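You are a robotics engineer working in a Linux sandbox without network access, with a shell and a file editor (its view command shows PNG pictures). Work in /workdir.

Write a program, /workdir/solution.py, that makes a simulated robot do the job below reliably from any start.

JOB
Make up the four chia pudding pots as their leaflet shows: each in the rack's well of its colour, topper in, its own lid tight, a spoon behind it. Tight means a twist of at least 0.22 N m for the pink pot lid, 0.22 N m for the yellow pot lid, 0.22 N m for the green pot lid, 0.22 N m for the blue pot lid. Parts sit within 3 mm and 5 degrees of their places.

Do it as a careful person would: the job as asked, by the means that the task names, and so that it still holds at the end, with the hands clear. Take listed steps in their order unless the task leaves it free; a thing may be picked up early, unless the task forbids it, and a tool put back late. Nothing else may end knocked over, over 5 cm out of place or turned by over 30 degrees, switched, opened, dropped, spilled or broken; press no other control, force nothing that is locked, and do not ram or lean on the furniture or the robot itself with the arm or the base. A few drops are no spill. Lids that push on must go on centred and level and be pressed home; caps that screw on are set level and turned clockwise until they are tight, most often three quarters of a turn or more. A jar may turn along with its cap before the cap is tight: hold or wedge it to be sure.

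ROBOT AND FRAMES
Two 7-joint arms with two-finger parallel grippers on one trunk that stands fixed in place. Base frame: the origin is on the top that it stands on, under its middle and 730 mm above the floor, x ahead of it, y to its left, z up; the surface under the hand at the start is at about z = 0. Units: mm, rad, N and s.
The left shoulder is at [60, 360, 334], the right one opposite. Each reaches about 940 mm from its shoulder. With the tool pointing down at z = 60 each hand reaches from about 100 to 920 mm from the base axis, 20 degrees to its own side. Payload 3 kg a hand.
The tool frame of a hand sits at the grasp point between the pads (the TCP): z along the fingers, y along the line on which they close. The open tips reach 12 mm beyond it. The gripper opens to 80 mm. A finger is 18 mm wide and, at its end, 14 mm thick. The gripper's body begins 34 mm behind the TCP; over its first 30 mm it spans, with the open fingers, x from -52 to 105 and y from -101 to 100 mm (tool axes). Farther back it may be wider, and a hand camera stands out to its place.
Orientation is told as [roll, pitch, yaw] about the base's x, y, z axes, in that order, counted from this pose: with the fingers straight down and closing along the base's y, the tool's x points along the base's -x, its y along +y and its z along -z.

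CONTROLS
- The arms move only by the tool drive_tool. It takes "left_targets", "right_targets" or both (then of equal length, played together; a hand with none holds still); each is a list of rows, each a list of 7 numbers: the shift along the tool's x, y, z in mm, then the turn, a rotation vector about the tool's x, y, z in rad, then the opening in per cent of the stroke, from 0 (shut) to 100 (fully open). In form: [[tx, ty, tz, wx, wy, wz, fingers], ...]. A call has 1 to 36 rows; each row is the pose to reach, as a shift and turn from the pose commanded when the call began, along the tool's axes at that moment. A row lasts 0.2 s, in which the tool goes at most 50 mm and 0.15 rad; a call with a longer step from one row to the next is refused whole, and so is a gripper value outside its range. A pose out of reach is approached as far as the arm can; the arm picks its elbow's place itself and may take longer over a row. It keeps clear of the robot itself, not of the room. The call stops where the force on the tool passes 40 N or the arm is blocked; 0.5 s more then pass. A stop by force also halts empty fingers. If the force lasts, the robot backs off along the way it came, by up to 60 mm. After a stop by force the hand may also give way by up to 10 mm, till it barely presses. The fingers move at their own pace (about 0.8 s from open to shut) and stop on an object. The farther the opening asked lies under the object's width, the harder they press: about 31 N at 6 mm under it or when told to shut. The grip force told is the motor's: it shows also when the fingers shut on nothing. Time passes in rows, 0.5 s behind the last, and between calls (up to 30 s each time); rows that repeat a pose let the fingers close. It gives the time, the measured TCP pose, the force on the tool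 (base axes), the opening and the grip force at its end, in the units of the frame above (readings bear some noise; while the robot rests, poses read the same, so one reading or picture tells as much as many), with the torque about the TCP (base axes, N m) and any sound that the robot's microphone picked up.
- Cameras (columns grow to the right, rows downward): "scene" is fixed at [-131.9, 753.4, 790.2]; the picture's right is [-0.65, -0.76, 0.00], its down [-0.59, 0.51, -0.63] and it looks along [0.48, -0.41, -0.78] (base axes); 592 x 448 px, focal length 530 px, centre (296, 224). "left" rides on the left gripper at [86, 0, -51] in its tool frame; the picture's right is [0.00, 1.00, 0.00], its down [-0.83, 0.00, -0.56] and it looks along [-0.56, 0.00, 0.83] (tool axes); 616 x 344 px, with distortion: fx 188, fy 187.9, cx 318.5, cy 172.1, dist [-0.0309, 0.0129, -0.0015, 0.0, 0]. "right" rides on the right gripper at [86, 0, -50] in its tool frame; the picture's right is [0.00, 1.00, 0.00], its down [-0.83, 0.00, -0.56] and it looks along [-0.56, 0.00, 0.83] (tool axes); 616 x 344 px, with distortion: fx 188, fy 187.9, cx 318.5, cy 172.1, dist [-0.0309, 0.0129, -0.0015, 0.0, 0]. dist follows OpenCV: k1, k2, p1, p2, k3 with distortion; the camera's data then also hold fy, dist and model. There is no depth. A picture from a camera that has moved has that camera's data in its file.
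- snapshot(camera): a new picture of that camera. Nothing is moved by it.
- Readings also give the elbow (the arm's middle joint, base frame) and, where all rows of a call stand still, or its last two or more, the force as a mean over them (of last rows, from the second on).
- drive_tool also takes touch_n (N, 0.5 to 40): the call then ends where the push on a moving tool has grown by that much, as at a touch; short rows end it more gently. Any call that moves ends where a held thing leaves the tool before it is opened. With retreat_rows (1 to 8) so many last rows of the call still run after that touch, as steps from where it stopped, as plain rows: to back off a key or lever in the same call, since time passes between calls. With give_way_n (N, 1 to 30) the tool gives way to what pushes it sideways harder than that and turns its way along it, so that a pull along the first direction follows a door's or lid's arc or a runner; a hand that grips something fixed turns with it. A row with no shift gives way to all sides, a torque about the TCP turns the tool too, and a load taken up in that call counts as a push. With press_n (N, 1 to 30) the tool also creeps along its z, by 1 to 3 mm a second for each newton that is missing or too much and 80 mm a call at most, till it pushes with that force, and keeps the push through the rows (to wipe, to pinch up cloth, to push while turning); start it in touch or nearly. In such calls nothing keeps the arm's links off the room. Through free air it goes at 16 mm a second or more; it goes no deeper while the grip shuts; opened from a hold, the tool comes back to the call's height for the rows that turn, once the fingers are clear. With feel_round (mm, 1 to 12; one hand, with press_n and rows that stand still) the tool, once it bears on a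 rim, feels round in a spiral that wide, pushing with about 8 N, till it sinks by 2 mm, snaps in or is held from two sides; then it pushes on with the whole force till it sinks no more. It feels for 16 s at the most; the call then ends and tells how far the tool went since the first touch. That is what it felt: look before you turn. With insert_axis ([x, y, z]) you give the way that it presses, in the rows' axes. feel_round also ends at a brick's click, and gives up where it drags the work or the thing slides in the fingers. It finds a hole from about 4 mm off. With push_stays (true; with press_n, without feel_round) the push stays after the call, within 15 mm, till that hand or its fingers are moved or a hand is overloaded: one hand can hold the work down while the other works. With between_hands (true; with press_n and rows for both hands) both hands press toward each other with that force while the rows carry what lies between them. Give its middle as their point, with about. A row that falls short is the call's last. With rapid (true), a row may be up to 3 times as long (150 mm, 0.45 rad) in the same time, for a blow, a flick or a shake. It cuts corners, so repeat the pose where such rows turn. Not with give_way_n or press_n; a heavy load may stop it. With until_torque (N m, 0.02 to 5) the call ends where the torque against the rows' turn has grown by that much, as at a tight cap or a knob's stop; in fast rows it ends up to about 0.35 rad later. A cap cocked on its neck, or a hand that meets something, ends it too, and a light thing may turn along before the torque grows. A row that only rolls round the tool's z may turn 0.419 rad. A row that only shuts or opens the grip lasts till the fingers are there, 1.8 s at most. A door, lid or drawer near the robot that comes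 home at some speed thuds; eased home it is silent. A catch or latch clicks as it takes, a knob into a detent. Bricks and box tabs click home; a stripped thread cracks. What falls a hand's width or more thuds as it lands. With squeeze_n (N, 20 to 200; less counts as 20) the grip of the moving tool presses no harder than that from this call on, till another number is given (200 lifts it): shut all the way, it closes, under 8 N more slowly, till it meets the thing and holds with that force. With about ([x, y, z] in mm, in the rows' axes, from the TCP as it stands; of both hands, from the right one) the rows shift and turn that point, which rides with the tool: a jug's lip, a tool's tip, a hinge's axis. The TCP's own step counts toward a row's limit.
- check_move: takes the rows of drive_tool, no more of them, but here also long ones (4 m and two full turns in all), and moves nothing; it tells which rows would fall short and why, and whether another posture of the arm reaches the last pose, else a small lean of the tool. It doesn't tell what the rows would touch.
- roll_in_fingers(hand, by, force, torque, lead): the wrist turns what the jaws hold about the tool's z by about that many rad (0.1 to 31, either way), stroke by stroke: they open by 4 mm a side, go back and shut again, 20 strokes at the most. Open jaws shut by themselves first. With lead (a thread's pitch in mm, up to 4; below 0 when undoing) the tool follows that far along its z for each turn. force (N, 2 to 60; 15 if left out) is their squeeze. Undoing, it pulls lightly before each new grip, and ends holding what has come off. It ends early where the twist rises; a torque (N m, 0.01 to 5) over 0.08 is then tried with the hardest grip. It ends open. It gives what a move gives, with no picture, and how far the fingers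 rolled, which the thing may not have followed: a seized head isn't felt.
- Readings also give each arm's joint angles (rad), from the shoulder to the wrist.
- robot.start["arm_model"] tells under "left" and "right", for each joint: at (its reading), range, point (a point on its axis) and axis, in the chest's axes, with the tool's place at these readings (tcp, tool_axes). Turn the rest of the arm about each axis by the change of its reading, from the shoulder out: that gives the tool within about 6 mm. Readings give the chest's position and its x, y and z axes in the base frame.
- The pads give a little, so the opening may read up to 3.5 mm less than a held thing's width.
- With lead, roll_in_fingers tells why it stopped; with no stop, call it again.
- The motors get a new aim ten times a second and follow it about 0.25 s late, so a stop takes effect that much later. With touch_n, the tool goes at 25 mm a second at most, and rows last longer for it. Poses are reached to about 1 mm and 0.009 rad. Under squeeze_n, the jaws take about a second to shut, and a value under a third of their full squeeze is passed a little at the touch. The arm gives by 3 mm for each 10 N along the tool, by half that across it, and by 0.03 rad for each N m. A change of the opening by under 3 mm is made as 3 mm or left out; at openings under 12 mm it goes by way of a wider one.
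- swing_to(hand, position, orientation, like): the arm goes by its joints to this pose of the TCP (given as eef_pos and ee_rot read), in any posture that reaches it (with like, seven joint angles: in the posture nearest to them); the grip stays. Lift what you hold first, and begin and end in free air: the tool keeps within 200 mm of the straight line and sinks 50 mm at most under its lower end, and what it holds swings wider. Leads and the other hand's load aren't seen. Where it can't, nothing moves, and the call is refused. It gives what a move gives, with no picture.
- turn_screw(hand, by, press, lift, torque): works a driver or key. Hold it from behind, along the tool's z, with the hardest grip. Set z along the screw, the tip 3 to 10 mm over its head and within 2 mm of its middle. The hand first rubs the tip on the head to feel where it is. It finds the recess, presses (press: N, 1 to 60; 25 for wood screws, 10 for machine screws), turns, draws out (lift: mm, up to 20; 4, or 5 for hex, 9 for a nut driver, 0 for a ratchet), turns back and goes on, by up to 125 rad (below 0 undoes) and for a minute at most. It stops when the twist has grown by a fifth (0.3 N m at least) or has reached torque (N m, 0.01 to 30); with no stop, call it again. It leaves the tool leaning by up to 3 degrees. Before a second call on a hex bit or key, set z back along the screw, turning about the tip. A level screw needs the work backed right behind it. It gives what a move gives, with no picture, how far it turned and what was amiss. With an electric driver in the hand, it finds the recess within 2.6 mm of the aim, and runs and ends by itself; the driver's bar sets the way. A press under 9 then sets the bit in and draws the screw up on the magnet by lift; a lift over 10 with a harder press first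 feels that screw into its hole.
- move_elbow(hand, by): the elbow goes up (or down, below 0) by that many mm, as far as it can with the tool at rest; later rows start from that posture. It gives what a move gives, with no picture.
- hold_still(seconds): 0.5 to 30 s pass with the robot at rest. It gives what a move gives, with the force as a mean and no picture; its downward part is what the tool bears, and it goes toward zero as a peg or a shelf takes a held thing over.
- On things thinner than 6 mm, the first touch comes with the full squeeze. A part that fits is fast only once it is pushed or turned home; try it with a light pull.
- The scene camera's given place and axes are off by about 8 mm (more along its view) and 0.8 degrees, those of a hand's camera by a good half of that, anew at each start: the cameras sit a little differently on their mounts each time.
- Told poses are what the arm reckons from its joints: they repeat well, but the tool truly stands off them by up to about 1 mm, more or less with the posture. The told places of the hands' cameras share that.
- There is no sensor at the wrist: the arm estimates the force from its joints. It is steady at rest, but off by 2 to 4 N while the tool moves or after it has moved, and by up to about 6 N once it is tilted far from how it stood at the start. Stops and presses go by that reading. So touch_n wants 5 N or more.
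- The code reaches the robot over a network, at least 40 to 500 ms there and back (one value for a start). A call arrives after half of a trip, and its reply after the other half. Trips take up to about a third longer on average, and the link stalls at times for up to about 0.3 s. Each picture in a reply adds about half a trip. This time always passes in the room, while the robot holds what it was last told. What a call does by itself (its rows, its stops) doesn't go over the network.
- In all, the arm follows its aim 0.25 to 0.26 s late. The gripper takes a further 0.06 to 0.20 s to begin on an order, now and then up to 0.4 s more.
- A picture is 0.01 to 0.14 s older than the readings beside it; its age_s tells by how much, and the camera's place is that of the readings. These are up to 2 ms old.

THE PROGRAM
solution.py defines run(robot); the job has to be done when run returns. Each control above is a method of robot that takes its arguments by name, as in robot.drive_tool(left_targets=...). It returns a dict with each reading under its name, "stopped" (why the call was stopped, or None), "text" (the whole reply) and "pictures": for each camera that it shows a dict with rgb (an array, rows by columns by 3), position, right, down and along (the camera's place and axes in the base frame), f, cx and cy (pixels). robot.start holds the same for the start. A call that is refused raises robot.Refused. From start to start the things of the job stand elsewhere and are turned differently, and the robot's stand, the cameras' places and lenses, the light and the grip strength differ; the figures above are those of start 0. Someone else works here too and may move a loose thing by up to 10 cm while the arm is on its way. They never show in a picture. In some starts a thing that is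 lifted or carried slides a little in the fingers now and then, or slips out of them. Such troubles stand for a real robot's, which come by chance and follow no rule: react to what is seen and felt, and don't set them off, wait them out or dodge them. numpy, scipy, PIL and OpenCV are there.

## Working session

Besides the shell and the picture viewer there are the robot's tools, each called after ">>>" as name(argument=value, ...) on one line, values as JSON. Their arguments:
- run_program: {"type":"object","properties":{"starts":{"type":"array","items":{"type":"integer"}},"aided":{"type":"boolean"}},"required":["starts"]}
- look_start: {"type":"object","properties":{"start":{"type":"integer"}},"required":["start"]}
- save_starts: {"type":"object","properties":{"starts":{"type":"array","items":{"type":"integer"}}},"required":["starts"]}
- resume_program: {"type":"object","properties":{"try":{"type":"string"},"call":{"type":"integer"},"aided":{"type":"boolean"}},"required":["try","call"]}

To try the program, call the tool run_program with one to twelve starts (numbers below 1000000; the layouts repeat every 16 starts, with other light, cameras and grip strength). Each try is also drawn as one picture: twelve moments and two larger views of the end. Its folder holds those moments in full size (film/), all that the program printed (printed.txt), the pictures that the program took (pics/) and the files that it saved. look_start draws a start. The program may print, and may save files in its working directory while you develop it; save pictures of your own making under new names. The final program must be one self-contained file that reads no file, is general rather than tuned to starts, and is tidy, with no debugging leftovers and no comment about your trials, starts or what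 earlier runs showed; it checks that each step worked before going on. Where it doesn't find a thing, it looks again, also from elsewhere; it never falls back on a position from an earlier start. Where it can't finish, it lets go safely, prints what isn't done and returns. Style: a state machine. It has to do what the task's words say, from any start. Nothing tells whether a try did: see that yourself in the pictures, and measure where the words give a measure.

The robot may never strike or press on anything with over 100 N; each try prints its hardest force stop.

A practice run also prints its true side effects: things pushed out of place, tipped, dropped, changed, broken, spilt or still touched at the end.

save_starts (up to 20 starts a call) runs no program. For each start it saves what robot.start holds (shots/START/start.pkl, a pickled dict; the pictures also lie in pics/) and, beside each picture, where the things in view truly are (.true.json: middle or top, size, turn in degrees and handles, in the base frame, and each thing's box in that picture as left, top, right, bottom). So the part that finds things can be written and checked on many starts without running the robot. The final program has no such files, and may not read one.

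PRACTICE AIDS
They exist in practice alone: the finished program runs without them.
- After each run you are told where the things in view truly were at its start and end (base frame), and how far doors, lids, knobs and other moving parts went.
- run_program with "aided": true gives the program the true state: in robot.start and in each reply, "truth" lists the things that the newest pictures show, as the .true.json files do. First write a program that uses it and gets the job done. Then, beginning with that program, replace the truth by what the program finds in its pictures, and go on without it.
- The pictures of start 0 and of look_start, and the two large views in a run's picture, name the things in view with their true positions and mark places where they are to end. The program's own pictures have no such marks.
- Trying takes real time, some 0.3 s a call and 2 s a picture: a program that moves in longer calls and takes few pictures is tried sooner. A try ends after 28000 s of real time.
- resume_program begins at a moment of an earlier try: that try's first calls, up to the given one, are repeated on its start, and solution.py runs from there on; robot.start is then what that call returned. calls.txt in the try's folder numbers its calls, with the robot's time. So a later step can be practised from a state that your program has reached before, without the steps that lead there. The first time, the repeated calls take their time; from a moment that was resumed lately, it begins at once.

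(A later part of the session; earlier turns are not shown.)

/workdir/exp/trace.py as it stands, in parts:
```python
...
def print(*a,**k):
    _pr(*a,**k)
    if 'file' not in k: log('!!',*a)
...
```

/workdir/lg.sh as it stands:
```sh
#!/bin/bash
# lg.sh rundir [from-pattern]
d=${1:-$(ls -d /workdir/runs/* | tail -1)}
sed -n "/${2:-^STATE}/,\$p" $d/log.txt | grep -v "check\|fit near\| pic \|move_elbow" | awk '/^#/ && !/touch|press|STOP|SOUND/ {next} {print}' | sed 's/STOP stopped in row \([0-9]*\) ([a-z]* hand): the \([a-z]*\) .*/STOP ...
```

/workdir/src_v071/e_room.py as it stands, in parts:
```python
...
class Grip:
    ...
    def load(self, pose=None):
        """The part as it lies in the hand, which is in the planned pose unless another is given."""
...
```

```bash
cd /workdir; ./lg.sh runs/079_start1091 | cut -c1-200 | head -120
```

```text
STATE 68
== fetch pink pot in its well
   approach right pink pot [ 320.2 -149.4    0. ] cost 17 yaw 120 lean 40 hold None+0 tilt 0
   fit pink pot [ 320.3 -149.8    0. ] d [ 0.1 -0.4  0. ] tilt 0.0 sup 0.79 n 49
#79 r16 t186 [ 320.9 -149.9   95.5] [120.1  40. ] F [-0.8  0.7  0.5] Mz 0.25 w71.9 touch_n=9
#80 r8 t188 [ 320.  -149.5   64. ] [120.   40.3] F [-2.2  0.1  1.1] Mz 0.33 w71.9 touch_n=7.0
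!! pink pot in its well: the fingers closed to 0 mm instead of on the pink pot
== release pink pot in its well
== look_round pink pot in its well
   fit rack [322.1 150.7   0. ] d [0.1 0.7 0. ] tilt 0.0 sup 0.93 n 364
   fit rack [368.2 163.2   0. ] d [ 0.2 -0.8  0. ] tilt 0.0 sup 0.17 n 70
   fit rack [322.1 150.7   0. ] d [-0.5  0.2  0. ] tilt 0.0 sup 0.93 n 363
   fit rack [322.3 150.4   0. ] d [ 0.3 -0.3  0. ] tilt 0.0 sup 0.96 n 1566
   fit spoon comb [440.4 107.6   0. ] d [ 0.4 -0.4  0. ] tilt 0.0 sup 0.90 n 480
   fit spoon comb [441.1 161.1   0. ] d [-0.9  9.1  0. ] tilt 0.0 sup 0.57 n 304
   fit spoon comb [440.4 107.6   0. ] d [-0.  -0.3  0. ] tilt 0.0 sup 0.90 n 479
   fit pink lid [192.3 431.    0. ] d [0.3 1.  0. ] tilt 0.0 sup 0.79 n 469
   fit pink lid [192.3 431.    0. ] d [0.2 0.  0. ] tilt 0.0 sup 0.79 n 466
   fit pink lid [192.8 430.6  27.5] d [ 0.5 -0.3  0. ] tilt 180.0 sup 0.80 n 392
   fit pink lid [192.8 430.6  27.5] d [ 0.5 -0.3  0. ] tilt 180.0 sup 0.80 n 391
   fit yellow lid [230.  -89.7   0. ] d [ 2.  -1.7  0. ] tilt 0.0 sup 0.78 n 382
   fit yellow lid [230.  -89.7   0. ] d [-0.5 -0.1  0. ] tilt 0.0 sup 0.78 n 381
   fit yellow lid [230.4 -88.9  27.5] d [0.4 0.9 0. ] tilt 180.0 sup 0.71 n 290
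   fit yellow lid [230.4 -88.8  27.5] d [0.3 0.9 0. ] tilt 180.0 sup 0.71 n 288
   fit green lid [ 514.4 -183.4    0. ] d [-1.6  0.6  0. ] tilt 0.0 sup 0.80 n 305
   fit green lid [ 514.4 -183.4    0. ] d [-0.  0.  0.] tilt 0.0 sup 0.77 n 295
   fit green lid [ 514.  -182.6   27.5] d [-0.3  0.8  0. ] tilt 180.0 sup 0.73 n 221
   fit green lid [ 514.  -182.6   27.5] d [-0.3  0.8  0. ] tilt 180.0 sup 0.72 n 219
   fit blue lid [445.  406.6   0. ] d [1.  0.6 0. ] tilt 0.0 sup 0.88 n 446
   fit blue lid [445.  406.6   0. ] d [0.2 0.3 0. ] tilt 0.0 sup 0.88 n 444
   fit blue lid [444.8 406.2  27.5] d [-0.2 -0.4  0. ] tilt 180.0 sup 0.77 n 324
   fit blue lid [444.8 406.2  27.5] d [-0.2 -0.4  0. ] tilt 180.0 sup 0.76 n 323
   fit pink pot [ 417.6 -129.8    0. ] d [-0.4  0.2  0. ] tilt 0.0 sup 0.64 n 137
   fit yellow pot [477.9 307.1   0. ] d [-0.1  1.1  0. ] tilt 0.0 sup 0.73 n 193
   fit yellow pot [477.9 307.1   0. ] d [0.3 0.1 0. ] tilt 0.0 sup 0.72 n 190
   fit green pot [324.5 476.8   0. ] d [0.5 0.8 0. ] tilt 0.0 sup 0.72 n 207
   fit green pot [324.5 476.8   0. ] d [-0.6 -0.2  0. ] tilt 0.0 sup 0.71 n 204
   fit blue pot [459.1 -53.4   0. ] d [-0.9  0.6  0. ] tilt 0.0 sup 0.64 n 186
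   fit blue pot [459.1 -53.4   0. ] d [-0.4 -0.6  0. ] tilt 0.0 sup 0.63 n 185
   fit strawberry topper [165.  241.7   0. ] d [ 1.  -0.3  0. ] tilt 0.0 sup 0.88 n 253
   fit strawberry topper [117.5 -87.8   0. ] d [-0.5  0.2  0. ] tilt 0.0 sup 0.75 n 180
   fit strawberry topper [383.9 -66.1   0. ] d [-0.1 -0.1  0. ] tilt 0.0 sup 0.92 n 253
   fit strawberry topper [152.1  59.9   0. ] d [ 0.1 -0.1  0. ] tilt 0.0 sup 0.80 n 231
   fit strawberry topper [152.1  59.9   0. ] d [1.4 0.4 0. ] tilt 0.0 sup 0.81 n 233
   fit granola topper [165.  241.7   0. ] d [ 1.  -0.3  0. ] tilt 0.0 sup 0.88 n 253
   fit granola topper [117.5 -87.8   0. ] d [-0.5  0.2  0. ] tilt 0.0 sup 0.75 n 180
   fit granola topper [383.9 -66.1   0. ] d [-0.1 -0.1  0. ] tilt 0.0 sup 0.92 n 253
   fit granola topper [383.9 -66.1   0. ] d [-0.3  0.2  0. ] tilt 0.0 sup 0.92 n 253
   fit strawberry topper [165.  241.7   0. ] d [ 1.  -0.3  0. ] tilt 0.0 sup 0.88 n 253
   fit strawberry topper [117.5 -87.8   0. ] d [-0.5  0.2  0. ] tilt 0.0 sup 0.75 n 180
   fit strawberry topper [117.5 -87.8   0. ] d [ 0.3 -0.3  0. ] tilt 0.0 sup 0.75 n 180
   fit granola topper [165.  241.7   0. ] d [ 1.  -0.3  0. ] tilt 0.0 sup 0.88 n 253
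   fit granola topper [165.  241.7   0. ] d [ 0.5 -0.3  0. ] tilt 0.0 sup 0.88 n 254
== stand_up pink pot in its well
== make_room 
STATE 102
== fetch yellow pot in its well
   approach right yellow pot [477.9 307.1   0. ] cost 17 yaw 200 lean 40 hold None+0 tilt 0
   fit yellow pot [478.1 306.7   0. ] d [ 0.1 -0.5  0. ] tilt 0.0 sup 0.97 n 60
#114 r16 t269 [477.8 306.4  95.3] [-160.2   39.8] F [-1.   0.  -1.4] Mz 0.03 w71.9 touch_n=9
#115 r8 t271 [478.6 306.8  64.7] [-160.    40.2] F [ 1.7 -2.2 -1. ] Mz 0.16 w71.9 touch_n=7.0
== insert yellow pot in its well
   fit yellow pot [306.3 193.2  65. ] d [-1.2 -0.6  0.1] tilt 1.1 sup 0.19 n 8
   fit yellow pot [306.6 193.5  60. ] d [-1.  -0.3  0.1] tilt 1.2 sup 0.19 n 8
   fit yellow pot [307.6 194.5  55. ] d [0.1 0.6 0.1] tilt 0.6 sup 0.35 n 12
   fit yellow pot [307.8 194.7  50. ] d [0.3 0.9 0.1] tilt 0.6 sup 0.41 n 14
   measure_load [-42.1  -0.1  49. ] lean 40.2
   fit rack [321.7 151.2   0. ] d [-0.7  0.7  0. ] tilt 0.0 sup 0.99 n 233
   aim [306.6 194.    6.7]
#127 r7 t290 [306.2 193.4  70.6] [40.1 40.2] F [-1.2  0.4 -0.5] Mz -0.09 w53.5 touch_n=7.0 STOP force
   short_of -0.7
   fit yellow pot [306.6 194.1   6. ] d [0. 0. 0.] tilt 0.0 sup 0.00 n 0
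   look_at None
   fit rack [322.4 150.5   0. ] d [ 0.7 -0.7  0. ] tilt 0.0 sup 0.96 n 847
   fit rack [368.  164.5   0. ] d [0.3 1.4 0. ] tilt 0.0 sup 0.16 n 127
   fit rack [322.4 150.5   0. ] d [ 0.7 -0.7  0. ] tilt 0.0 sup 0.96 n 849
   fit yellow pot [307.6 193.9   6.6] d [0.3 0.4 0.6] tilt 0.8 sup 0.88 n 129
   look_at [307.6 193.9   6.6] tilt 0.8 sup 0.88
STATE 138
== fetch green pot in its well
   approach left green pot [324.5 476.8   0. ] cost 4 yaw 20 lean 8 hold None+0 tilt 0
   fit green pot [325.7 475.3   0. ] d [ 1.2 -1.5  0. ] tilt 0.0 sup 0.90 n 61
#148 l16 t337 [325.8 474.9  93.3] [20.1  8.2] F [-0.6  1.7  0.3] Mz 0.11 w72.6 touch_n=9
#149 l8 t340 [325.4 476.3  63.5] [20.1  8.2] F [0.5 0.  1.6] Mz 0.12 w72.6 touch_n=7.0
== insert green pot in its well
   fit green pot [306.8 108.4  64.3] d [-0.2  1.1 -0.1] tilt 0.5 sup 0.93 n 56
   fit green pot [307.  108.   61.8] d [0.  0.6 2.4] tilt 1.4 sup 0.92 n 57
   fit green pot [307.4 107.4  58.6] d [0.5 0.1 4.2] tilt 2.6 sup 0.89 n 55
   fit green pot [307.8 106.8  55.7] d [ 0.9 -0.6  6.3] tilt 3.7 sup 0.85 n 53
   measure_load [-8.  -0.  63.2] lean 7.5
   fit rack [322.  150.5   0.4] d [-0.4  0.   0.4] tilt 0.0 sup 0.88 n 160
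   aim [306.7 107.7   6.8]
#158 l7 t354 [306.9 107.8  69.5] [-50.    7.9] F [-2.1 -0.9 -0.5] Mz -0.06 w53.0 touch_n=7.0 STOP force
   short_of -1.0
   fit green pot [305.7 108.1   5.3] d [-1.3  0.5 -0.7] tilt 0.6 sup 0.85 n 51
   look_at [305.7 108.1   5.3] tilt 0.6 sup 0.85
STATE 161
== fetch blue pot in its well
   approach right blue pot [459.1 -53.4   0. ] cost 4 yaw 80 lean 0 hold None+0 tilt 0
   fit blue pot [459.7 -53.    0. ] d [0.6 0.5 0. ] tilt 0.0 sup 0.90 n 56
#170 r16 t378 [460.3 -52.9  92.3] [80.3  0.1] F [-1.1 -1.9 -0.4] Mz 0.00 w72.6 touch_n=9
#171 r8 t380 [459.7 -53.3  62.2] [80.  -0.1] F [ 1.  -0.2 -1.3] Mz 0.00 w72.6 touch_n=7.0
== insert blue pot in its well
   fit blue pot [306.8  21.6  65.1] d [-0.4 -0.  -0.3] tilt 0.7 sup 0.97 n 60
   fit blue pot [306.9  21.9  63.3] d [-0.2  0.3  2.9] tilt 1.7 sup 0.97 n 60
   fit blue pot [307.1  22.3  61.2] d [-0.1  0.7  5.8] tilt 2.9 sup 1.00 n 62
   fit blue pot [307.2  21.6  50.4] d [0. 0. 0.] tilt 0.5 sup 0.00 n 0
   measure_load [-0.   0.6 62.6] lean -0.4
   fit rack [321.8 150.6   0. ] d [-0.2  0.1  0. ] tilt 0.0 sup 0.89 n 59
   aim [306.7  21.6   6. ]
#181 r7 t393 [307.   21.8  68.3] [60.4  0. ] F [-0.7  0.3 -2.3] Mz -0.12 w53.2 touch_n=7.0 STOP force
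   short_of -0.3
   fit blue pot [307.   21.5   5.6] d [ 0.3 -0.1 -0.4] tilt 0.2 sup 0.97 n 60
   look_at [307.   21.5   5.6] tilt 0.2 sup 0.97
STATE 184
== fetch pink pot in its well
   approach left pink pot [ 417.6 -129.8    0. ] cost 23 yaw 40 lean 16 hold None+0 tilt 0
   fit pink pot [ 417.5 -130.     0. ] d [-0.1 -0.3  0. ] tilt 0.0 sup 0.95 n 63
#195 l16 t424 [ 418.1 -130.2   94. ] [40. 16.] F [-0.7  0.1  0.4] Mz 0.05 w71.9 touch_n=9
#196 l8 t427 [ 417.3 -130.1   64.4] [40.1 16. ] F [-0.9  0.2  0.6] Mz 0.06 w71.9 touch_n=7.0
```

```bash
cd /workdir; cat dev/tight.py; cat runs/079_start1091/printed.txt | cut -c1-250 | tail -40; ls runs/079_start1092; grep -n "def tighten" -A75 src/f_job.py
```

```text
import sys,pickle,numpy as np
A=[]
for d in sys.argv[1:]:
    S=pickle.load(open(d+'/saved.pkl','rb')); out=[]
    for c in ('pink','yellow','green','blue'):
        def rel(r):
            T=r['truth']; T=T if isinstance(T,list) else T['things']
            g=lambda n:next((t for t in T if t['name']==n),None); l,p=g(c+' pot lid'),g(c+' pudding pot')
            return (l['yaw']-p['yaw'],l['centre'][2]) if l and p else None
        R=[x for r in S if r['truth'] and (x:=rel(r)) and 84<x[1]<93]
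        on=[x[0] for x in R if x[1]>=91]; down=[x[0] for x in R if x[1]<=86]
        if on and down: t=np.mean([(on[-1]-x)%360+360 for x in down]); out.append('%.1f'%t); A.append(t)
        else: out.append('?')
    print(d[-4:],*out)
print(len(A),np.mean(A).round(2),np.std(A).round(2),np.sort(A)[:8].round(1))
pink pot in its well: the fingers closed to 0 mm instead of on the pink pot
pink lid tight: the pink lid has not come down tight
blue lid on: the part has not been found
blue lid on: the part has not been found
blue lid on: the part has not been found
blue lid on: the part has not been found
spoon behind the green pot: no hand can take the spoon
spoon behind the green pot: no hand can take the spoon
spoon behind the green pot: no hand can take the spoon
spoon behind the green pot: no hand can take the spoon
spoon behind the green pot: no hand can take the spoon
topper in the blue pot: the part has not been found
Looking round: the granola topper is not where it was
Looking round: the granola topper is not where it was
Not done: spoon behind the green pot; spoon facing the green pot; topper in the blue pot; blue lid on; blue lid tight; spoon behind the blue pot; spoon facing the blue pot
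calls.txt
film
film.png
fits.pkl
log.txt
pics
printed.txt
saved.pkl
solution.py
states.pkl
world.pkl
632:    def tighten(self):
633-        """Run a lid down its thread, then twist it under a firm push, which keeps the pot from turning along."""
634-        room, stack = self.room, self.room.rack.stacks[self.step.colour]
635-        lid = stack[-1]
636-        sweeps = sweeps_for(room, self.arms.values(), lid.place + (Lid.tips - 2) * UP, LID_OPENING, stack, TURNING_LEANS)
637-        sweeps.sort(key=lambda s: 0.1 * s.cost + 4 * s.lean + 0.5 * (s.arm in self.parked) - min(s.span, math.pi))
638-        sweep = self.hover_for(sweeps, lid.place + Lid.tips * UP, LID_OPENING)
639-        arm = sweep.arm
640-        fit = self.look_at([arm.camera.snap()], lid)
641-        if fit is None:
642-            raise Trouble(f"the {lid.name} is not on its pot")
643-        lid.place = at_height(fit.place, lid.place[2])
644-        self.come_down(sweep, lid.place + Lid.tips * UP, lid)
645-        strokes = math.ceil(RUN_DOWN / min(sweep.span, LONGEST_STROKE))
646-        for _ in range(strokes):
647-            self.screw(sweep, lid, RUN_DOWN / strokes, LIGHT_PUSH if self.step.tries == 1 else MEDIUM_PUSH)
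648-        short = min(sweep.span, FIRM_STROKE)
649-        snug = any(not self.screw(sweep, lid, short, FIRM_PUSH) for _ in range(3))
650-        stops = (self.screw(sweep, lid, short, FIRM_PUSH, until_torque=TIGHT_TWIST) for _ in range(4))
651-        tight = snug and any("the torque" in str(stop) for stop in stops)
652-        arm.move_to(arm.place + ABOVE * UP)
653-        fit = self.look_at([arm.camera.snap()], lid)
654-        if not tight or fit is None or fit.place[2] > Lid.seat - THREAD_DEPTH / 2:
655-            raise Trouble(f"the {lid.name} has not come down tight")
656-        self.step.done = True
657-        return State.CHOOSE
658-
659-    def turns_for(self, spoon):
660-        """The sweeps, best first, that begin with the pads on a bowl's faces and turn it toward its pot."""
661-        rack, turns = self.room.rack, []
662-        firsts = spoon.yaw + math.pi * (np.arange(-4, 4) + 0.5)
663-        angles = (rack.yaw - spoon.yaw) % math.tau - vec(0, math.tau)
664-        for free in sweeps_for(self.room, self.arms.values(), spoon.point(BOWL_TIPS * UP), BOWL_OPENING,
665-                               rack.inside([self.step.colour]), TURNING_LEANS[:3]):
666-            for first, angle in product(firsts[(firsts <= free.first) & (firsts >= free.last)], angles):
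667-                last = np.clip(first + angle, free.last, free.first)
668-                cost = 0.1 * free.cost + 10 * abs(first + angle - last) + abs(angle) + 25 * free.lean
669-                turns.append(replace(free, cost=cost + (free.arm in self.parked), first=first, last=last))
670-        return sorted(turns, key=lambda sweep: sweep.cost)
671-
672-    def turn(self):
673-        """Take a standing spoon by the faces of its bowl, push it home and turn its hollow toward the pot."""
674-        rack, colour = self.room.rack, self.step.colour
675-        spoon = rack.spoons[colour][0]
676-        for _ in range(3):
677-            tips = spoon.point(BOWL_TIPS * UP)
678-            sweep = self.hover_for(self.turns_for(spoon), tips, BOWL_OPENING)
679-            arm = sweep.arm
680-            picture = arm.camera.snap()
681-            if not self.shows_rack(picture):
682-                self.locate_rack([picture])
683-                if norm(spoon.point(BOWL_TIPS * UP) - tips) > 5:
684-                    continue
685-            hole = self.measure_seat(picture, rack.hole(colour))
686-            self.come_down(sweep, spoon.point(BOWL_TIPS * UP), spoon)
687-            arm.close_on(BOWL_THICKNESS, spoon.name)
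688-            turning = sweep.poses(at_height(hole, Pot.seat + BOWL_TIPS))
689-            if arm.place[2] > turning[0][0][2] + 3:
690-                arm.move_to(at_height(hole, arm.place[2]))
691-                arm.feel_to(*turning[0])
692-            arm.move([(at_height(point, arm.place[2]), axes) for point, axes in turning])
693-            spoon.stand(rack.point(at_height(rack.hole(colour), Pot.seat)), rot_z(sweep.last - sweep.first) @ spoon.axes)
694-            arm.set_opening(BOWL_OPENING)
695-            arm.move_to(arm.place + ABOVE * UP)
696-            if abs(wrap(rack.yaw - spoon.yaw)) < rad(2):
697-                self.step.done = True
698-                return State.CHOOSE
699-        raise Trouble("the spoon could not be turned far enough")
700-
701-    # -- Checking, making good, and the end -----------------------------------------------------
702-
703-    def audit(self, colour):
704-        """Look at the uppermost part in a well and at its spoon, and open the steps that do not hold.
705-
706-        A part that sits askew is loose again where it is. Tells whether none has been lost.
707-        """
```

```bash
cd /workdir; cat > dev/tight2.py <<'E'
import sys,pickle,numpy as np
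d=sys.argv[1]; S=pickle.load(open(d+'/saved.pkl','rb'))
for c in sys.argv[2:]:
    out=[];last=None
    for i,r in enumerate(S):
        T=r['truth']
        if not T: continue
        T=T if isinstance(T,list) else T['things']
        g=lambda n:next((t for t in T if t['name']==n),None); l,p=g(c+' pot lid'),g(c+' pudding pot')
        if l and p and np.hypot(*(np.array(l['centre'][:2])-p['centre'][:2]))<10:
            x=(l['yaw'],p['yaw'],l['centre'][2],p['centre'][2])
            if x!=last: out.append((r.get('call',i),)+x+((l['yaw']-p['yaw'])%360,))
            last=x
    print(d[-4:],c,out)
E
python3 dev/tight2.py runs/079_start1092 pink yellow; python3 dev/tight2.py runs/079_start1095 pink yellow green;  python3 dev/tight2.py runs/079_start1098 yellow; grep -n "def screw" -A22 src/f_job.py; grep -n "_PUSH\|TIGHT_TWIST\|RUN_DOWN\|FIRM_STROKE\|THREAD" src/*.py | head -20
```

```text
1092 pink [(223, -112.0, 121.0, 157.0, 45.0, 127.0), (232, -111.0, 131.0, 91.0, 45.0, 118.0), (276, 93.0, 63.0, 86.0, 45.0, 30.0), (352, 93.0, 62.0, 86.0, 45.0, 31.0), (485, 93.0, 63.0, 86.0, 45.0, 30.0), (563, 94.0, 63.0, 86.0, 45.0, 31.0), (619, 93.0, 63.0, 86.0, 45.0, 30.0)]
1092 yellow [(290, -40.0, 105.0, 155.0, 45.0, 215.0), (296, -40.0, 105.0, 91.0, 45.0, 215.0), (352, 125.0, 7.0, 86.0, 45.0, 118.0), (485, 126.0, 7.0, 86.0, 45.0, 119.0), (619, 125.0, 7.0, 86.0, 45.0, 118.0)]
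1095 pink [(491, -128.0, 160.0, 156.0, 45.0, 72.0), (498, -128.0, 178.0, 91.0, 45.0, 54.0), (553, 58.0, 84.0, 86.0, 45.0, 334.0)]
1095 yellow [(308, -9.0, -160.0, 157.0, 45.0, 151.0), (316, -10.0, -158.0, 91.0, 45.0, 148.0), (357, 171.0, 120.0, 86.0, 45.0, 51.0)]
1095 green [(372, -31.0, -130.0, 156.0, 45.0, 99.0), (379, -31.0, -108.0, 91.0, 45.0, 77.0), (419, 173.0, 170.0, 86.0, 45.0, 3.0), (498, 173.0, 171.0, 86.0, 45.0, 2.0)]
1098 yellow [(359, -99.0, 92.0, 155.0, 45.0, 169.0), (366, -99.0, 115.0, 91.0, 45.0, 146.0), (414, 62.0, -10.0, 86.0, 45.0, 72.0)]
615:    def screw(self, sweep, lid, angle, push, **options):
616-        """One stroke: grip a lid, push on it, turn it and let go. Gives the reason of an early stop."""
617-        arm = sweep.arm
618-        behind = (sweep.first - yaw_and_lean(arm.axes)[0] + 0.2) % math.tau - 0.2
619-        if behind > 0.05:
620-            back = replace(sweep, first=sweep.first - behind, last=sweep.first).poses(lid.place + Lid.tips * UP)
621-            arm.move(back)
622-            arm.settle_at(*back[-1], shift=1.5)
623-        arm.close_on(Lid.width, lid.name)
624-        for part_push in (value for value in PUSH_STEPS if value <= push):
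625-            arm.stay(3, **arm.pressing(part_push))
626-        stopped = arm.spin(-angle, **arm.pressing(push), **options)
627-        lid.place[2] = max(lid.place[2] - THREAD_DEPTH * angle / THREAD_TURN, Lid.seat - THREAD_DEPTH)
628-        arm.ease_off()
629-        arm.set_opening(LID_OPENING)
630-        return stopped
631-
632-    def tighten(self):
633-        """Run a lid down its thread, then twist it under a firm push, which keeps the pot from turning along."""
634-        room, stack = self.room, self.room.rack.stacks[self.step.colour]
635-        lid = stack[-1]
636-        sweeps = sweeps_for(room, self.arms.values(), lid.place + (Lid.tips - 2) * UP, LID_OPENING, stack, TURNING_LEANS)
637-        sweeps.sort(key=lambda s: 0.1 * s.cost + 4 * s.lean + 0.5 * (s.arm in self.parked) - min(s.span, math.pi))
src/d_shapes.py:15:THREAD_TURN, THREAD_DEPTH = rad(450), 5.0
src/d_shapes.py:382:            body = self.seat(part, colour) - THREAD_DEPTH * UP, part.radius - 1.5, part.height + THREAD_DEPTH
src/f_job.py:228:LIGHT_PUSH, MEDIUM_PUSH, _, FIRM_PUSH = PUSH_STEPS = (10.0, 18.0, 24.0, 29.0)
src/f_job.py:229:TIGHT_TWIST = 0.26
src/f_job.py:230:RUN_DOWN, LONGEST_STROKE, FIRM_STROKE = rad(470), rad(240), rad(45)
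src/f_job.py:530:            arm.stay(2, feel_round=3, **arm.pressing(LIGHT_PUSH))
src/f_job.py:627:        lid.place[2] = max(lid.place[2] - THREAD_DEPTH * angle / THREAD_TURN, Lid.seat - THREAD_DEPTH)
src/f_job.py:645:        strokes = math.ceil(RUN_DOWN / min(sweep.span, LONGEST_STROKE))
src/f_job.py:647:            self.screw(sweep, lid, RUN_DOWN / strokes, LIGHT_PUSH if self.step.tries == 1 else MEDIUM_PUSH)
src/f_job.py:648:        short = min(sweep.span, FIRM_STROKE)
src/f_job.py:649:        snug = any(not self.screw(sweep, lid, short, FIRM_PUSH) for _ in range(3))
src/f_job.py:650:        stops = (self.screw(sweep, lid, short, FIRM_PUSH, until_torque=TIGHT_TWIST) for _ in range(4))
src/f_job.py:654:        if not tight or fit is None or fit.place[2] > Lid.seat - THREAD_DEPTH / 2:
src/f_job.py:715:                part.place[2] = np.clip(fit.place[2], Lid.seat - THREAD_DEPTH, Lid.seat)
src/f_job.py:716:                steps[1].done &= fit.place[2] < Lid.seat - THREAD_DEPTH / 2
```

```bash
cd /workdir; for s in 1092 1096 1101; do grep -A45 "^== tighten" runs/079_start$s/log.txt | grep "^== tighten\|^#.*press_n=29" | grep -v " [lr]3 t" | cut -c1-150 | sed 's/STOP stopped in row \([0-9]*\) ([a-z]* hand): /STOP \1 /' | awk '{$4="";$5="";$6="";print}' | cut -c1-150; done
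```

```text
== tighten pink   
#264 l7 t507    [63.4 23.7] F [-2.8 2.1 23.7] Mz 0.18 w58.0 press_n=29.0
#273 l7 t520    [103.4 24.3] F [-1.1 0.7 0.9] Mz -0.14 w58.0 press_n=29.0 until_torque=0.26 STOP 3 the
== tighten yellow   
#331 l7 t629    [26.2 24.2] F [-4.9 4. 24.9] Mz 0.26 w58.0 press_n=29.0
== tighten blue   
#521 l7 t1060    [ 4.2 15.9] F [-3.8 3. 24.1] Mz -0.12 w58.1 press_n=29.0
== tighten green   
#598 l7 t1194    [11.2 23.8] F [-2.6 4.1 20.3] Mz 0.10 w58.8 press_n=29.0
== tighten pink   
#299 l7 t619    [27.3 23.9] F [-7.1 1.5 29.8] Mz 0.37 w58.8 press_n=29.0
== tighten yellow   
#367 l7 t746    [13.1 23.9] F [-6.4 0.3 28.2] Mz 0.27 w58.8 press_n=29.0
== tighten green   
#435 l7 t877    [1.7 7.6] F [-4.2 5.2 28.8] Mz 0.29 w58.5 press_n=29.0
== tighten blue   
#494 l7 t1001    [14.3 -0.4] F [-3.4 4.9 25. ] Mz 0.30 w59.0 press_n=29.0
#503 l7 t1015    [56.2 0.1] F [ 0.3 -2.6 0.7] Mz 0.03 w59.0 press_n=29.0 until_torque=0.26 STOP 2 the t
== tighten pink   
#262 l7 t534    [56.9 15.6] F [-1.4 -1.2 29.6] Mz 0.22 w58.1 press_n=29.0
== tighten yellow   
#331 l7 t672    ] [29.7 23.7] F [-4.3 0.7 28.7] Mz 0.08 w58.5 press_n=29.0
== tighten green   
#395 l7 t802    [15.9 23.8] F [-3.8 -2.5 27.9] Mz 0.08 w58.1 press_n=29.0
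== tighten blue   
#453 l7 t930    [14.5 15.6] F [-1. 0.5 28.8] Mz 0.25 w58.5 press_n=29.0
#462 l7 t945    [46.2 16. ] F [ 0.1 -0.9 1.4] Mz 0.07 w58.1 press_n=29.0 until_torque=0.26 STOP 3 the to
```

```bash
cd /workdir; ./lg.sh runs/079_start1091 "^== tighten pink" | grep -v "   fit" | cut -c1-170 | head -110
```

```text
== tighten pink lid tight
   hover_for left lean 24 49 -> -86
   look_at [305.  277.1  77.5] tilt 0.5 sup 0.66
#320 l8 t647 [305.1 277.1  97.3] [49.4 24.1] F [ 0.1  1.7 -0.7] Mz 0.14 w70.4 touch_n=7.0
#322 l3 t650 [305.5 277.2  97.2] [48.9 24.3] F [-3.1  0.5 11.9] Mz 0.04 w58.7 press_n=10.0
#323 l16 t654 [305.4 276.8  96.2] [-68.2  24.2] F [ 1.1 -0.4  9.5] Mz 0.08 w58.7 press_n=10.0
#328 l3 t664 [305.  277.8  95.3] [49.3 23.8] F [-4.4 -0.2 11.3] Mz 0.18 w58.7 press_n=10.0
#329 l16 t668 [305.8 277.8  94.3] [-68.   23.8] F [-2.   0.9 11.3] Mz 0.03 w58.7 press_n=10.0
#334 l3 t677 [305.5 277.3  94.6] [49.6 23.9] F [-3.5  0.3 10.8] Mz 0.10 w58.5 press_n=10.0
#335 l16 t681 [306.  276.6  93.3] [-68.   24.1] F [-0.9  0.2 12.4] Mz -0.02 w58.5 press_n=10.0
#340 l3 t691 [305.6 277.1  93.7] [49.3 24.3] F [-3.7  1.2 10.9] Mz 0.20 w58.3 press_n=10.0
#341 l16 t695 [305.8 277.2  93. ] [-67.8  24.2] F [-1.4  4.1 10.8] Mz 0.19 w58.3 press_n=10.0
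#346 l3 t705 [305.3 277.2  92.8] [49.3 23.7] F [-4.2  1.4 10.8] Mz 0.15 w58.5 press_n=10.0
#347 l3 t706 [305.5 277.5  92.7] [49.3 23.7] F [-3.7 -1.4 18. ] Mz 0.10 w58.5 press_n=18.0
#348 l3 t707 [305.9 277.   92.6] [49.3 23.6] F [-3.8  1.3 21.5] Mz 0.06 w58.5 press_n=24.0
#349 l3 t708 [306.2 277.3  91.7] [49.4 23.5] F [-5.   0.3 29. ] Mz -0.01 w58.5 press_n=29.0
#350 l7 t711 [307.3 277.4  86. ] [ 4.7 23.7] F [-0.6  5.1 24.2] Mz 0.24 w58.1 press_n=29.0
#355 l3 t718 [305.3 277.3  92.4] [49.1 24.1] F [-3.1  1.3 10.8] Mz 0.17 w58.3 press_n=10.0
#356 l3 t720 [306.  277.1  92.5] [49.1 24.1] F [-4.7  0.8 18. ] Mz 0.17 w58.3 press_n=18.0
#357 l3 t721 [306.4 277.4  92.3] [49.1 24.1] F [-4.6 -0.7 21.4] Mz 0.19 w58.3 press_n=24.0
#358 l3 t722 [306.5 277.4  91.8] [49.1 24. ] F [-4.9  2.2 27.8] Mz 0.20 w58.3 press_n=29.0
#359 l7 t724 [307.3 277.7  87.4] [ 4.7 24.2] F [-5.4  3.  25.5] Mz 0.25 w58.3 press_n=29.0 until_torque=0.26
#364 l3 t734 [305.1 276.9  91.6] [49.1 24.1] F [-2.9  0.7 10.1] Mz 0.13 w58.5 press_n=10.0
#365 l3 t735 [305.5 277.   91.6] [49.1 24.1] F [-4.8 -0.1 17.9] Mz 0.14 w58.5 press_n=18.0
#366 l3 t737 [306.  277.4  91.1] [49.2 23.8] F [-3.9  0.9 20.6] Mz 0.17 w58.3 press_n=24.0
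#367 l3 t738 [306.4 277.6  88.7] [49.3 23.9] F [-4.8  2.  25. ] Mz 0.29 w58.3 press_n=29.0
#368 l7 t740 [307.7 277.4  84.5] [ 4.8 23.8] F [-3.   2.  25.2] Mz 0.30 w58.1 press_n=29.0 until_torque=0.26
#373 l3 t748 [305.1 277.9  92.3] [48.9 24.1] F [-3.9  0.9 11.1] Mz 0.04 w58.3 press_n=10.0
#374 l3 t749 [305.4 277.8  92.1] [48.9 24.1] F [-5.3  0.2 18.6] Mz 0.02 w58.3 press_n=18.0
#375 l3 t750 [305.6 277.8  92. ] [48.9 24. ] F [-4.4  1.4 24.9] Mz 0.03 w58.3 press_n=24.0
#376 l3 t751 [305.9 278.2  90. ] [48.8 24. ] F [-4.8  2.1 24.4] Mz 0.07 w58.3 press_n=29.0
#377 l7 t754 [307.6 277.4  85.6] [ 4.4 24. ] F [-0.2  5.1 19.9] Mz 0.18 w58.3 press_n=29.0 until_torque=0.26
#382 l3 t762 [305.3 277.6  92.5] [49.2 24.1] F [-3.6  2.9 10.5] Mz 0.06 w58.3 press_n=10.0
#383 l3 t763 [305.7 277.4  92.4] [49.2 24.1] F [-4.6  2.7 17.3] Mz 0.07 w58.3 press_n=18.0
#384 l3 t764 [306.1 277.3  92.3] [49.3 24.1] F [-6.2  2.8 24.4] Mz 0.06 w58.3 press_n=24.0
#385 l3 t765 [306.5 277.8  90.1] [49.6 23.9] F [-4.6  1.3 24.6] Mz 0.14 w58.3 press_n=29.0
#386 l7 t768 [307.9 277.4  83.7] [ 4.9 23.9] F [-3.   1.6 25.3] Mz 0.35 w58.3 press_n=29.0 until_torque=0.26
   look_at [304.  277.3  72.2] tilt 0.6 sup 0.68
!! pink lid tight: the pink lid has not come down tight
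== release pink lid tight
   look_at [304.8 276.8  72.8] tilt 0.3 sup 0.83
STATE 404
== fetch yellow lid on
   approach left yellow lid [230.  -89.7   0. ] cost 4 yaw 0 lean 8 hold None+0 tilt 0
#416 l16 t843 [230.1 -90.1  49.6] [0.2 8.2] F [-0.5  0.7  0.5] Mz 0.02 w80.1 touch_n=9
#417 l8 t846 [228.9 -90.2  19.2] [-0.4  8.2] F [1.  0.3 0.2] Mz 0.12 w80.1 touch_n=7.0
== insert yellow lid on
   measure_load [-2.8  0.  18.5] lean 7.7
   aim [304.8 191.4  77.2]
#425 l8 t857 [304.9 190.9 102.1] [-40.2   7.6] F [ 0.  -0.3 -0.4] Mz 0.05 w58.1 touch_n=7.0 STOP force
   short_of 6.2
#426 l2 t875 [305.7 191.6  95.3] [-41.3   7.5] F [-4.8 -6.5  7.9] Mz 0.03 w57.9 feel_round=3 press_n=10.0
     []
   short_of -0.6
   look_at [305.7 191.1  77.6] tilt 0.4 sup 0.93
STATE 430
== tighten yellow lid tight
   hover_for left lean 8 48 -> -117
   look_at [305.9 190.2  77.9] tilt 0.1 sup 0.87
#438 l8 t891 [306.  190.5  95.4] [47.7  8. ] F [-0.6  0.6  1.3] Mz 0.16 w70.8 touch_n=7.0
#440 l3 t894 [306.2 190.5  95.4] [47.8  8. ] F [-4.1  1.9  9.6] Mz 0.21 w58.1 press_n=10.0
#441 l22 t899 [306.3 190.4  93.5] [-108.6    8.1] F [-2.9  0.4  9.2] Mz -0.09 w58.1 press_n=10.0
#446 l3 t911 [306.1 190.2  93.7] [47.9  8. ] F [-4.6  1.7 10.2] Mz 0.21 w58.3 press_n=10.0
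#447 l22 t916 [306.3 190.4  92. ] [-108.6    8. ] F [0.3 0.9 8.7] Mz -0.02 w58.3 press_n=10.0
#452 l3 t927 [306.3 190.3  92.9] [47.6  7.8] F [-1.5  0.6  9.9] Mz 0.11 w58.3 press_n=10.0
#453 l22 t932 [306.  189.6  91.3] [-109.1    7.7] F [-3.   1.7 10.3] Mz 0.00 w58.3 press_n=10.0
#458 l3 t942 [306.1 190.6  90.9] [47.7  8. ] F [-3.5  1.  10.4] Mz 0.16 w58.3 press_n=10.0
#459 l3 t944 [306.4 190.6  90.8] [47.7  7.9] F [-5.8  1.  20.2] Mz 0.15 w58.3 press_n=18.0
#460 l3 t945 [306.7 190.7  90.7] [47.7  7.9] F [-6.2  1.  23.5] Mz 0.16 w58.3 press_n=24.0
#461 l3 t946 [307.2 190.6  85.6] [47.9  7.8] F [-3.9  3.  19.7] Mz 0.25 w58.3 press_n=29.0
#462 l7 t948 [308.4 189.7  75.7] [3.1 7.6] F [-1.7  3.3 20.1] Mz 0.16 w57.9 press_n=29.0
#467 l3 t956 [305.9 190.9  90.7] [47.8  8. ] F [-2.6  0.1 10.2] Mz 0.09 w57.9 press_n=10.0
#468 l3 t957 [306.3 190.8  90.5] [47.8  8. ] F [-5.4  0.  21.3] Mz 0.10 w57.9 press_n=18.0
#469 l3 t959 [306.7 190.9  90.2] [47.8  8. ] F [-5.7 -0.1 23.5] Mz 0.10 w57.9 press_n=24.0
#470 l3 t960 [306.8 191.   88.4] [47.8  8. ] F [-3.9  2.3 24.1] Mz 0.11 w57.9 press_n=29.0
#471 l7 t962 [307.6 190.5  85.6] [31.   7.6] F [-0.6  0.6 -1.1] Mz 0.17 w57.9 press_n=29.0 until_torque=0.26 STOP torque
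   look_at [306.1 189.5  72.4] tilt 0.3 sup 0.51
STATE 474
== fetch green lid on
   approach left green lid [ 514.4 -183.4    0. ] cost 11 yaw 330 lean 8 hold None+0 tilt 0
#481 l16 t978 [ 514.4 -183.6   48.4] [-29.8   7.8] F [-1.2 -0.8  0.1] Mz 0.17 w79.9 touch_n=9
#482 l8 t980 [ 513.5 -183.9   19.5] [-29.9   8.2] F [0.1 0.2 0.5] Mz 0.08 w79.9 touch_n=7.0
== insert green lid on
   measure_load [-3.3  0.1 19.7] lean 8.5
   aim [306.7 104.8  76.7]
#490 l8 t993 [306.7 104.8  97.4] [-50.    8.7] F [-2.7 -0.5  2.4] Mz -0.02 w58.3 touch_n=7.0 STOP force
   short_of 0.7
   look_at [306.6 105.2  77.5] tilt 0.3 sup 0.85
STATE 493
== tighten green lid tight
   hover_for left lean 0 56 -> -239
   look_at [306.4 104.7  77.5] tilt 0.1 sup 0.86
#499 l8 t1007 [306.7 104.6  94.9] [56.7 -0.2] F [-0.5  0.4  1.3] Mz 0.07 w70.2 touch_n=7.0
#501 l3 t1010 [306.8 104.6  94.9] [56.7 -0.2] F [-1.3 -1.1  7.9] Mz 0.09 w58.3 press_n=10.0
#502 l32 t1018 [307.4 104.6  92.2] [-178.4   -0.2] F [-2.8 -1.6  6.8] Mz 0.00 w58.3 press_n=10.0
#507 l3 t1030 [306.9 105.   92.2] [56.5  0.3] F [-3.7  1.9  8.4] Mz 0.08 w58.7 press_n=10.0
#508 l32 t1037 [306.9 104.7  89.9] [-178.6    0.5] F [-4.   1.2 11. ] Mz 0.15 w58.7 press_n=10.0
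#513 l3 t1050 [307.2 104.6  90.4] [56.7  0. ] F [-1.9  2.9 10.9] Mz 0.00 w58.5 press_n=10.0
#514 l3 t1051 [307.2 104.2  90.3] [56.7 -0. ] F [-4.1  4.4 18.7] Mz 0.00 w58.5 press_n=18.0
#515 l3 t1053 [307.1 103.8  89.1] [56.7  0. ] F [-4.5  4.7 23.2] Mz 0.07 w58.5 press_n=24.0
#516 l3 t1054 [307.4 103.5  86.5] [56.8  0. ] F [-4.   4.5 24.6] Mz 0.10 w58.5 press_n=29.0
#517 l7 t1056 [307.5 103.5  78.7] [11.8 -0.3] F [-1.4  3.7 19.9] Mz 0.27 w58.7 press_n=29.0
#522 l3 t1064 [306.8 104.7  89.6] [56.3 -0.1] F [-3.7  1.9  8.2] Mz 0.09 w58.7 press_n=10.0
#523 l3 t1066 [307.2 104.4  89.4] [56.3 -0.2] F [-2.9  4.  16.2] Mz 0.12 w58.7 press_n=18.0
#524 l3 t1067 [307.1 103.8  88.1] [56.4 -0.1] F [-4.7  4.  23.5] Mz 0.10 w58.7 press_n=24.0
#525 l3 t1068 [307.3 103.8  83.8] [56.5 -0.2] F [-3.1  3.6 21.6] Mz 0.20 w58.7 press_n=29.0
#526 l7 t1071 [307.8 104.   70.8] [11.7 -0.3] F [-1.8  3.1 23.4] Mz 0.23 w58.5 press_n=29.0 until_torque=0.26
#531 l3 t1079 [307.  104.4  90. ] [56.2  0.2] F [-2.3  2.5  8. ] Mz -0.03 w58.7 press_n=10.0
#532 l3 t1080 [306.9 104.1  89.9] [56.3  0.2] F [-3.5  4.7 18. ] Mz -0.04 w58.7 press_n=18.0
#533 l3 t1081 [307.5 103.7  88.6] [56.1  0.1] F [-5.3  1.1 21.3] Mz -0.03 w58.5 press_n=24.0
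```

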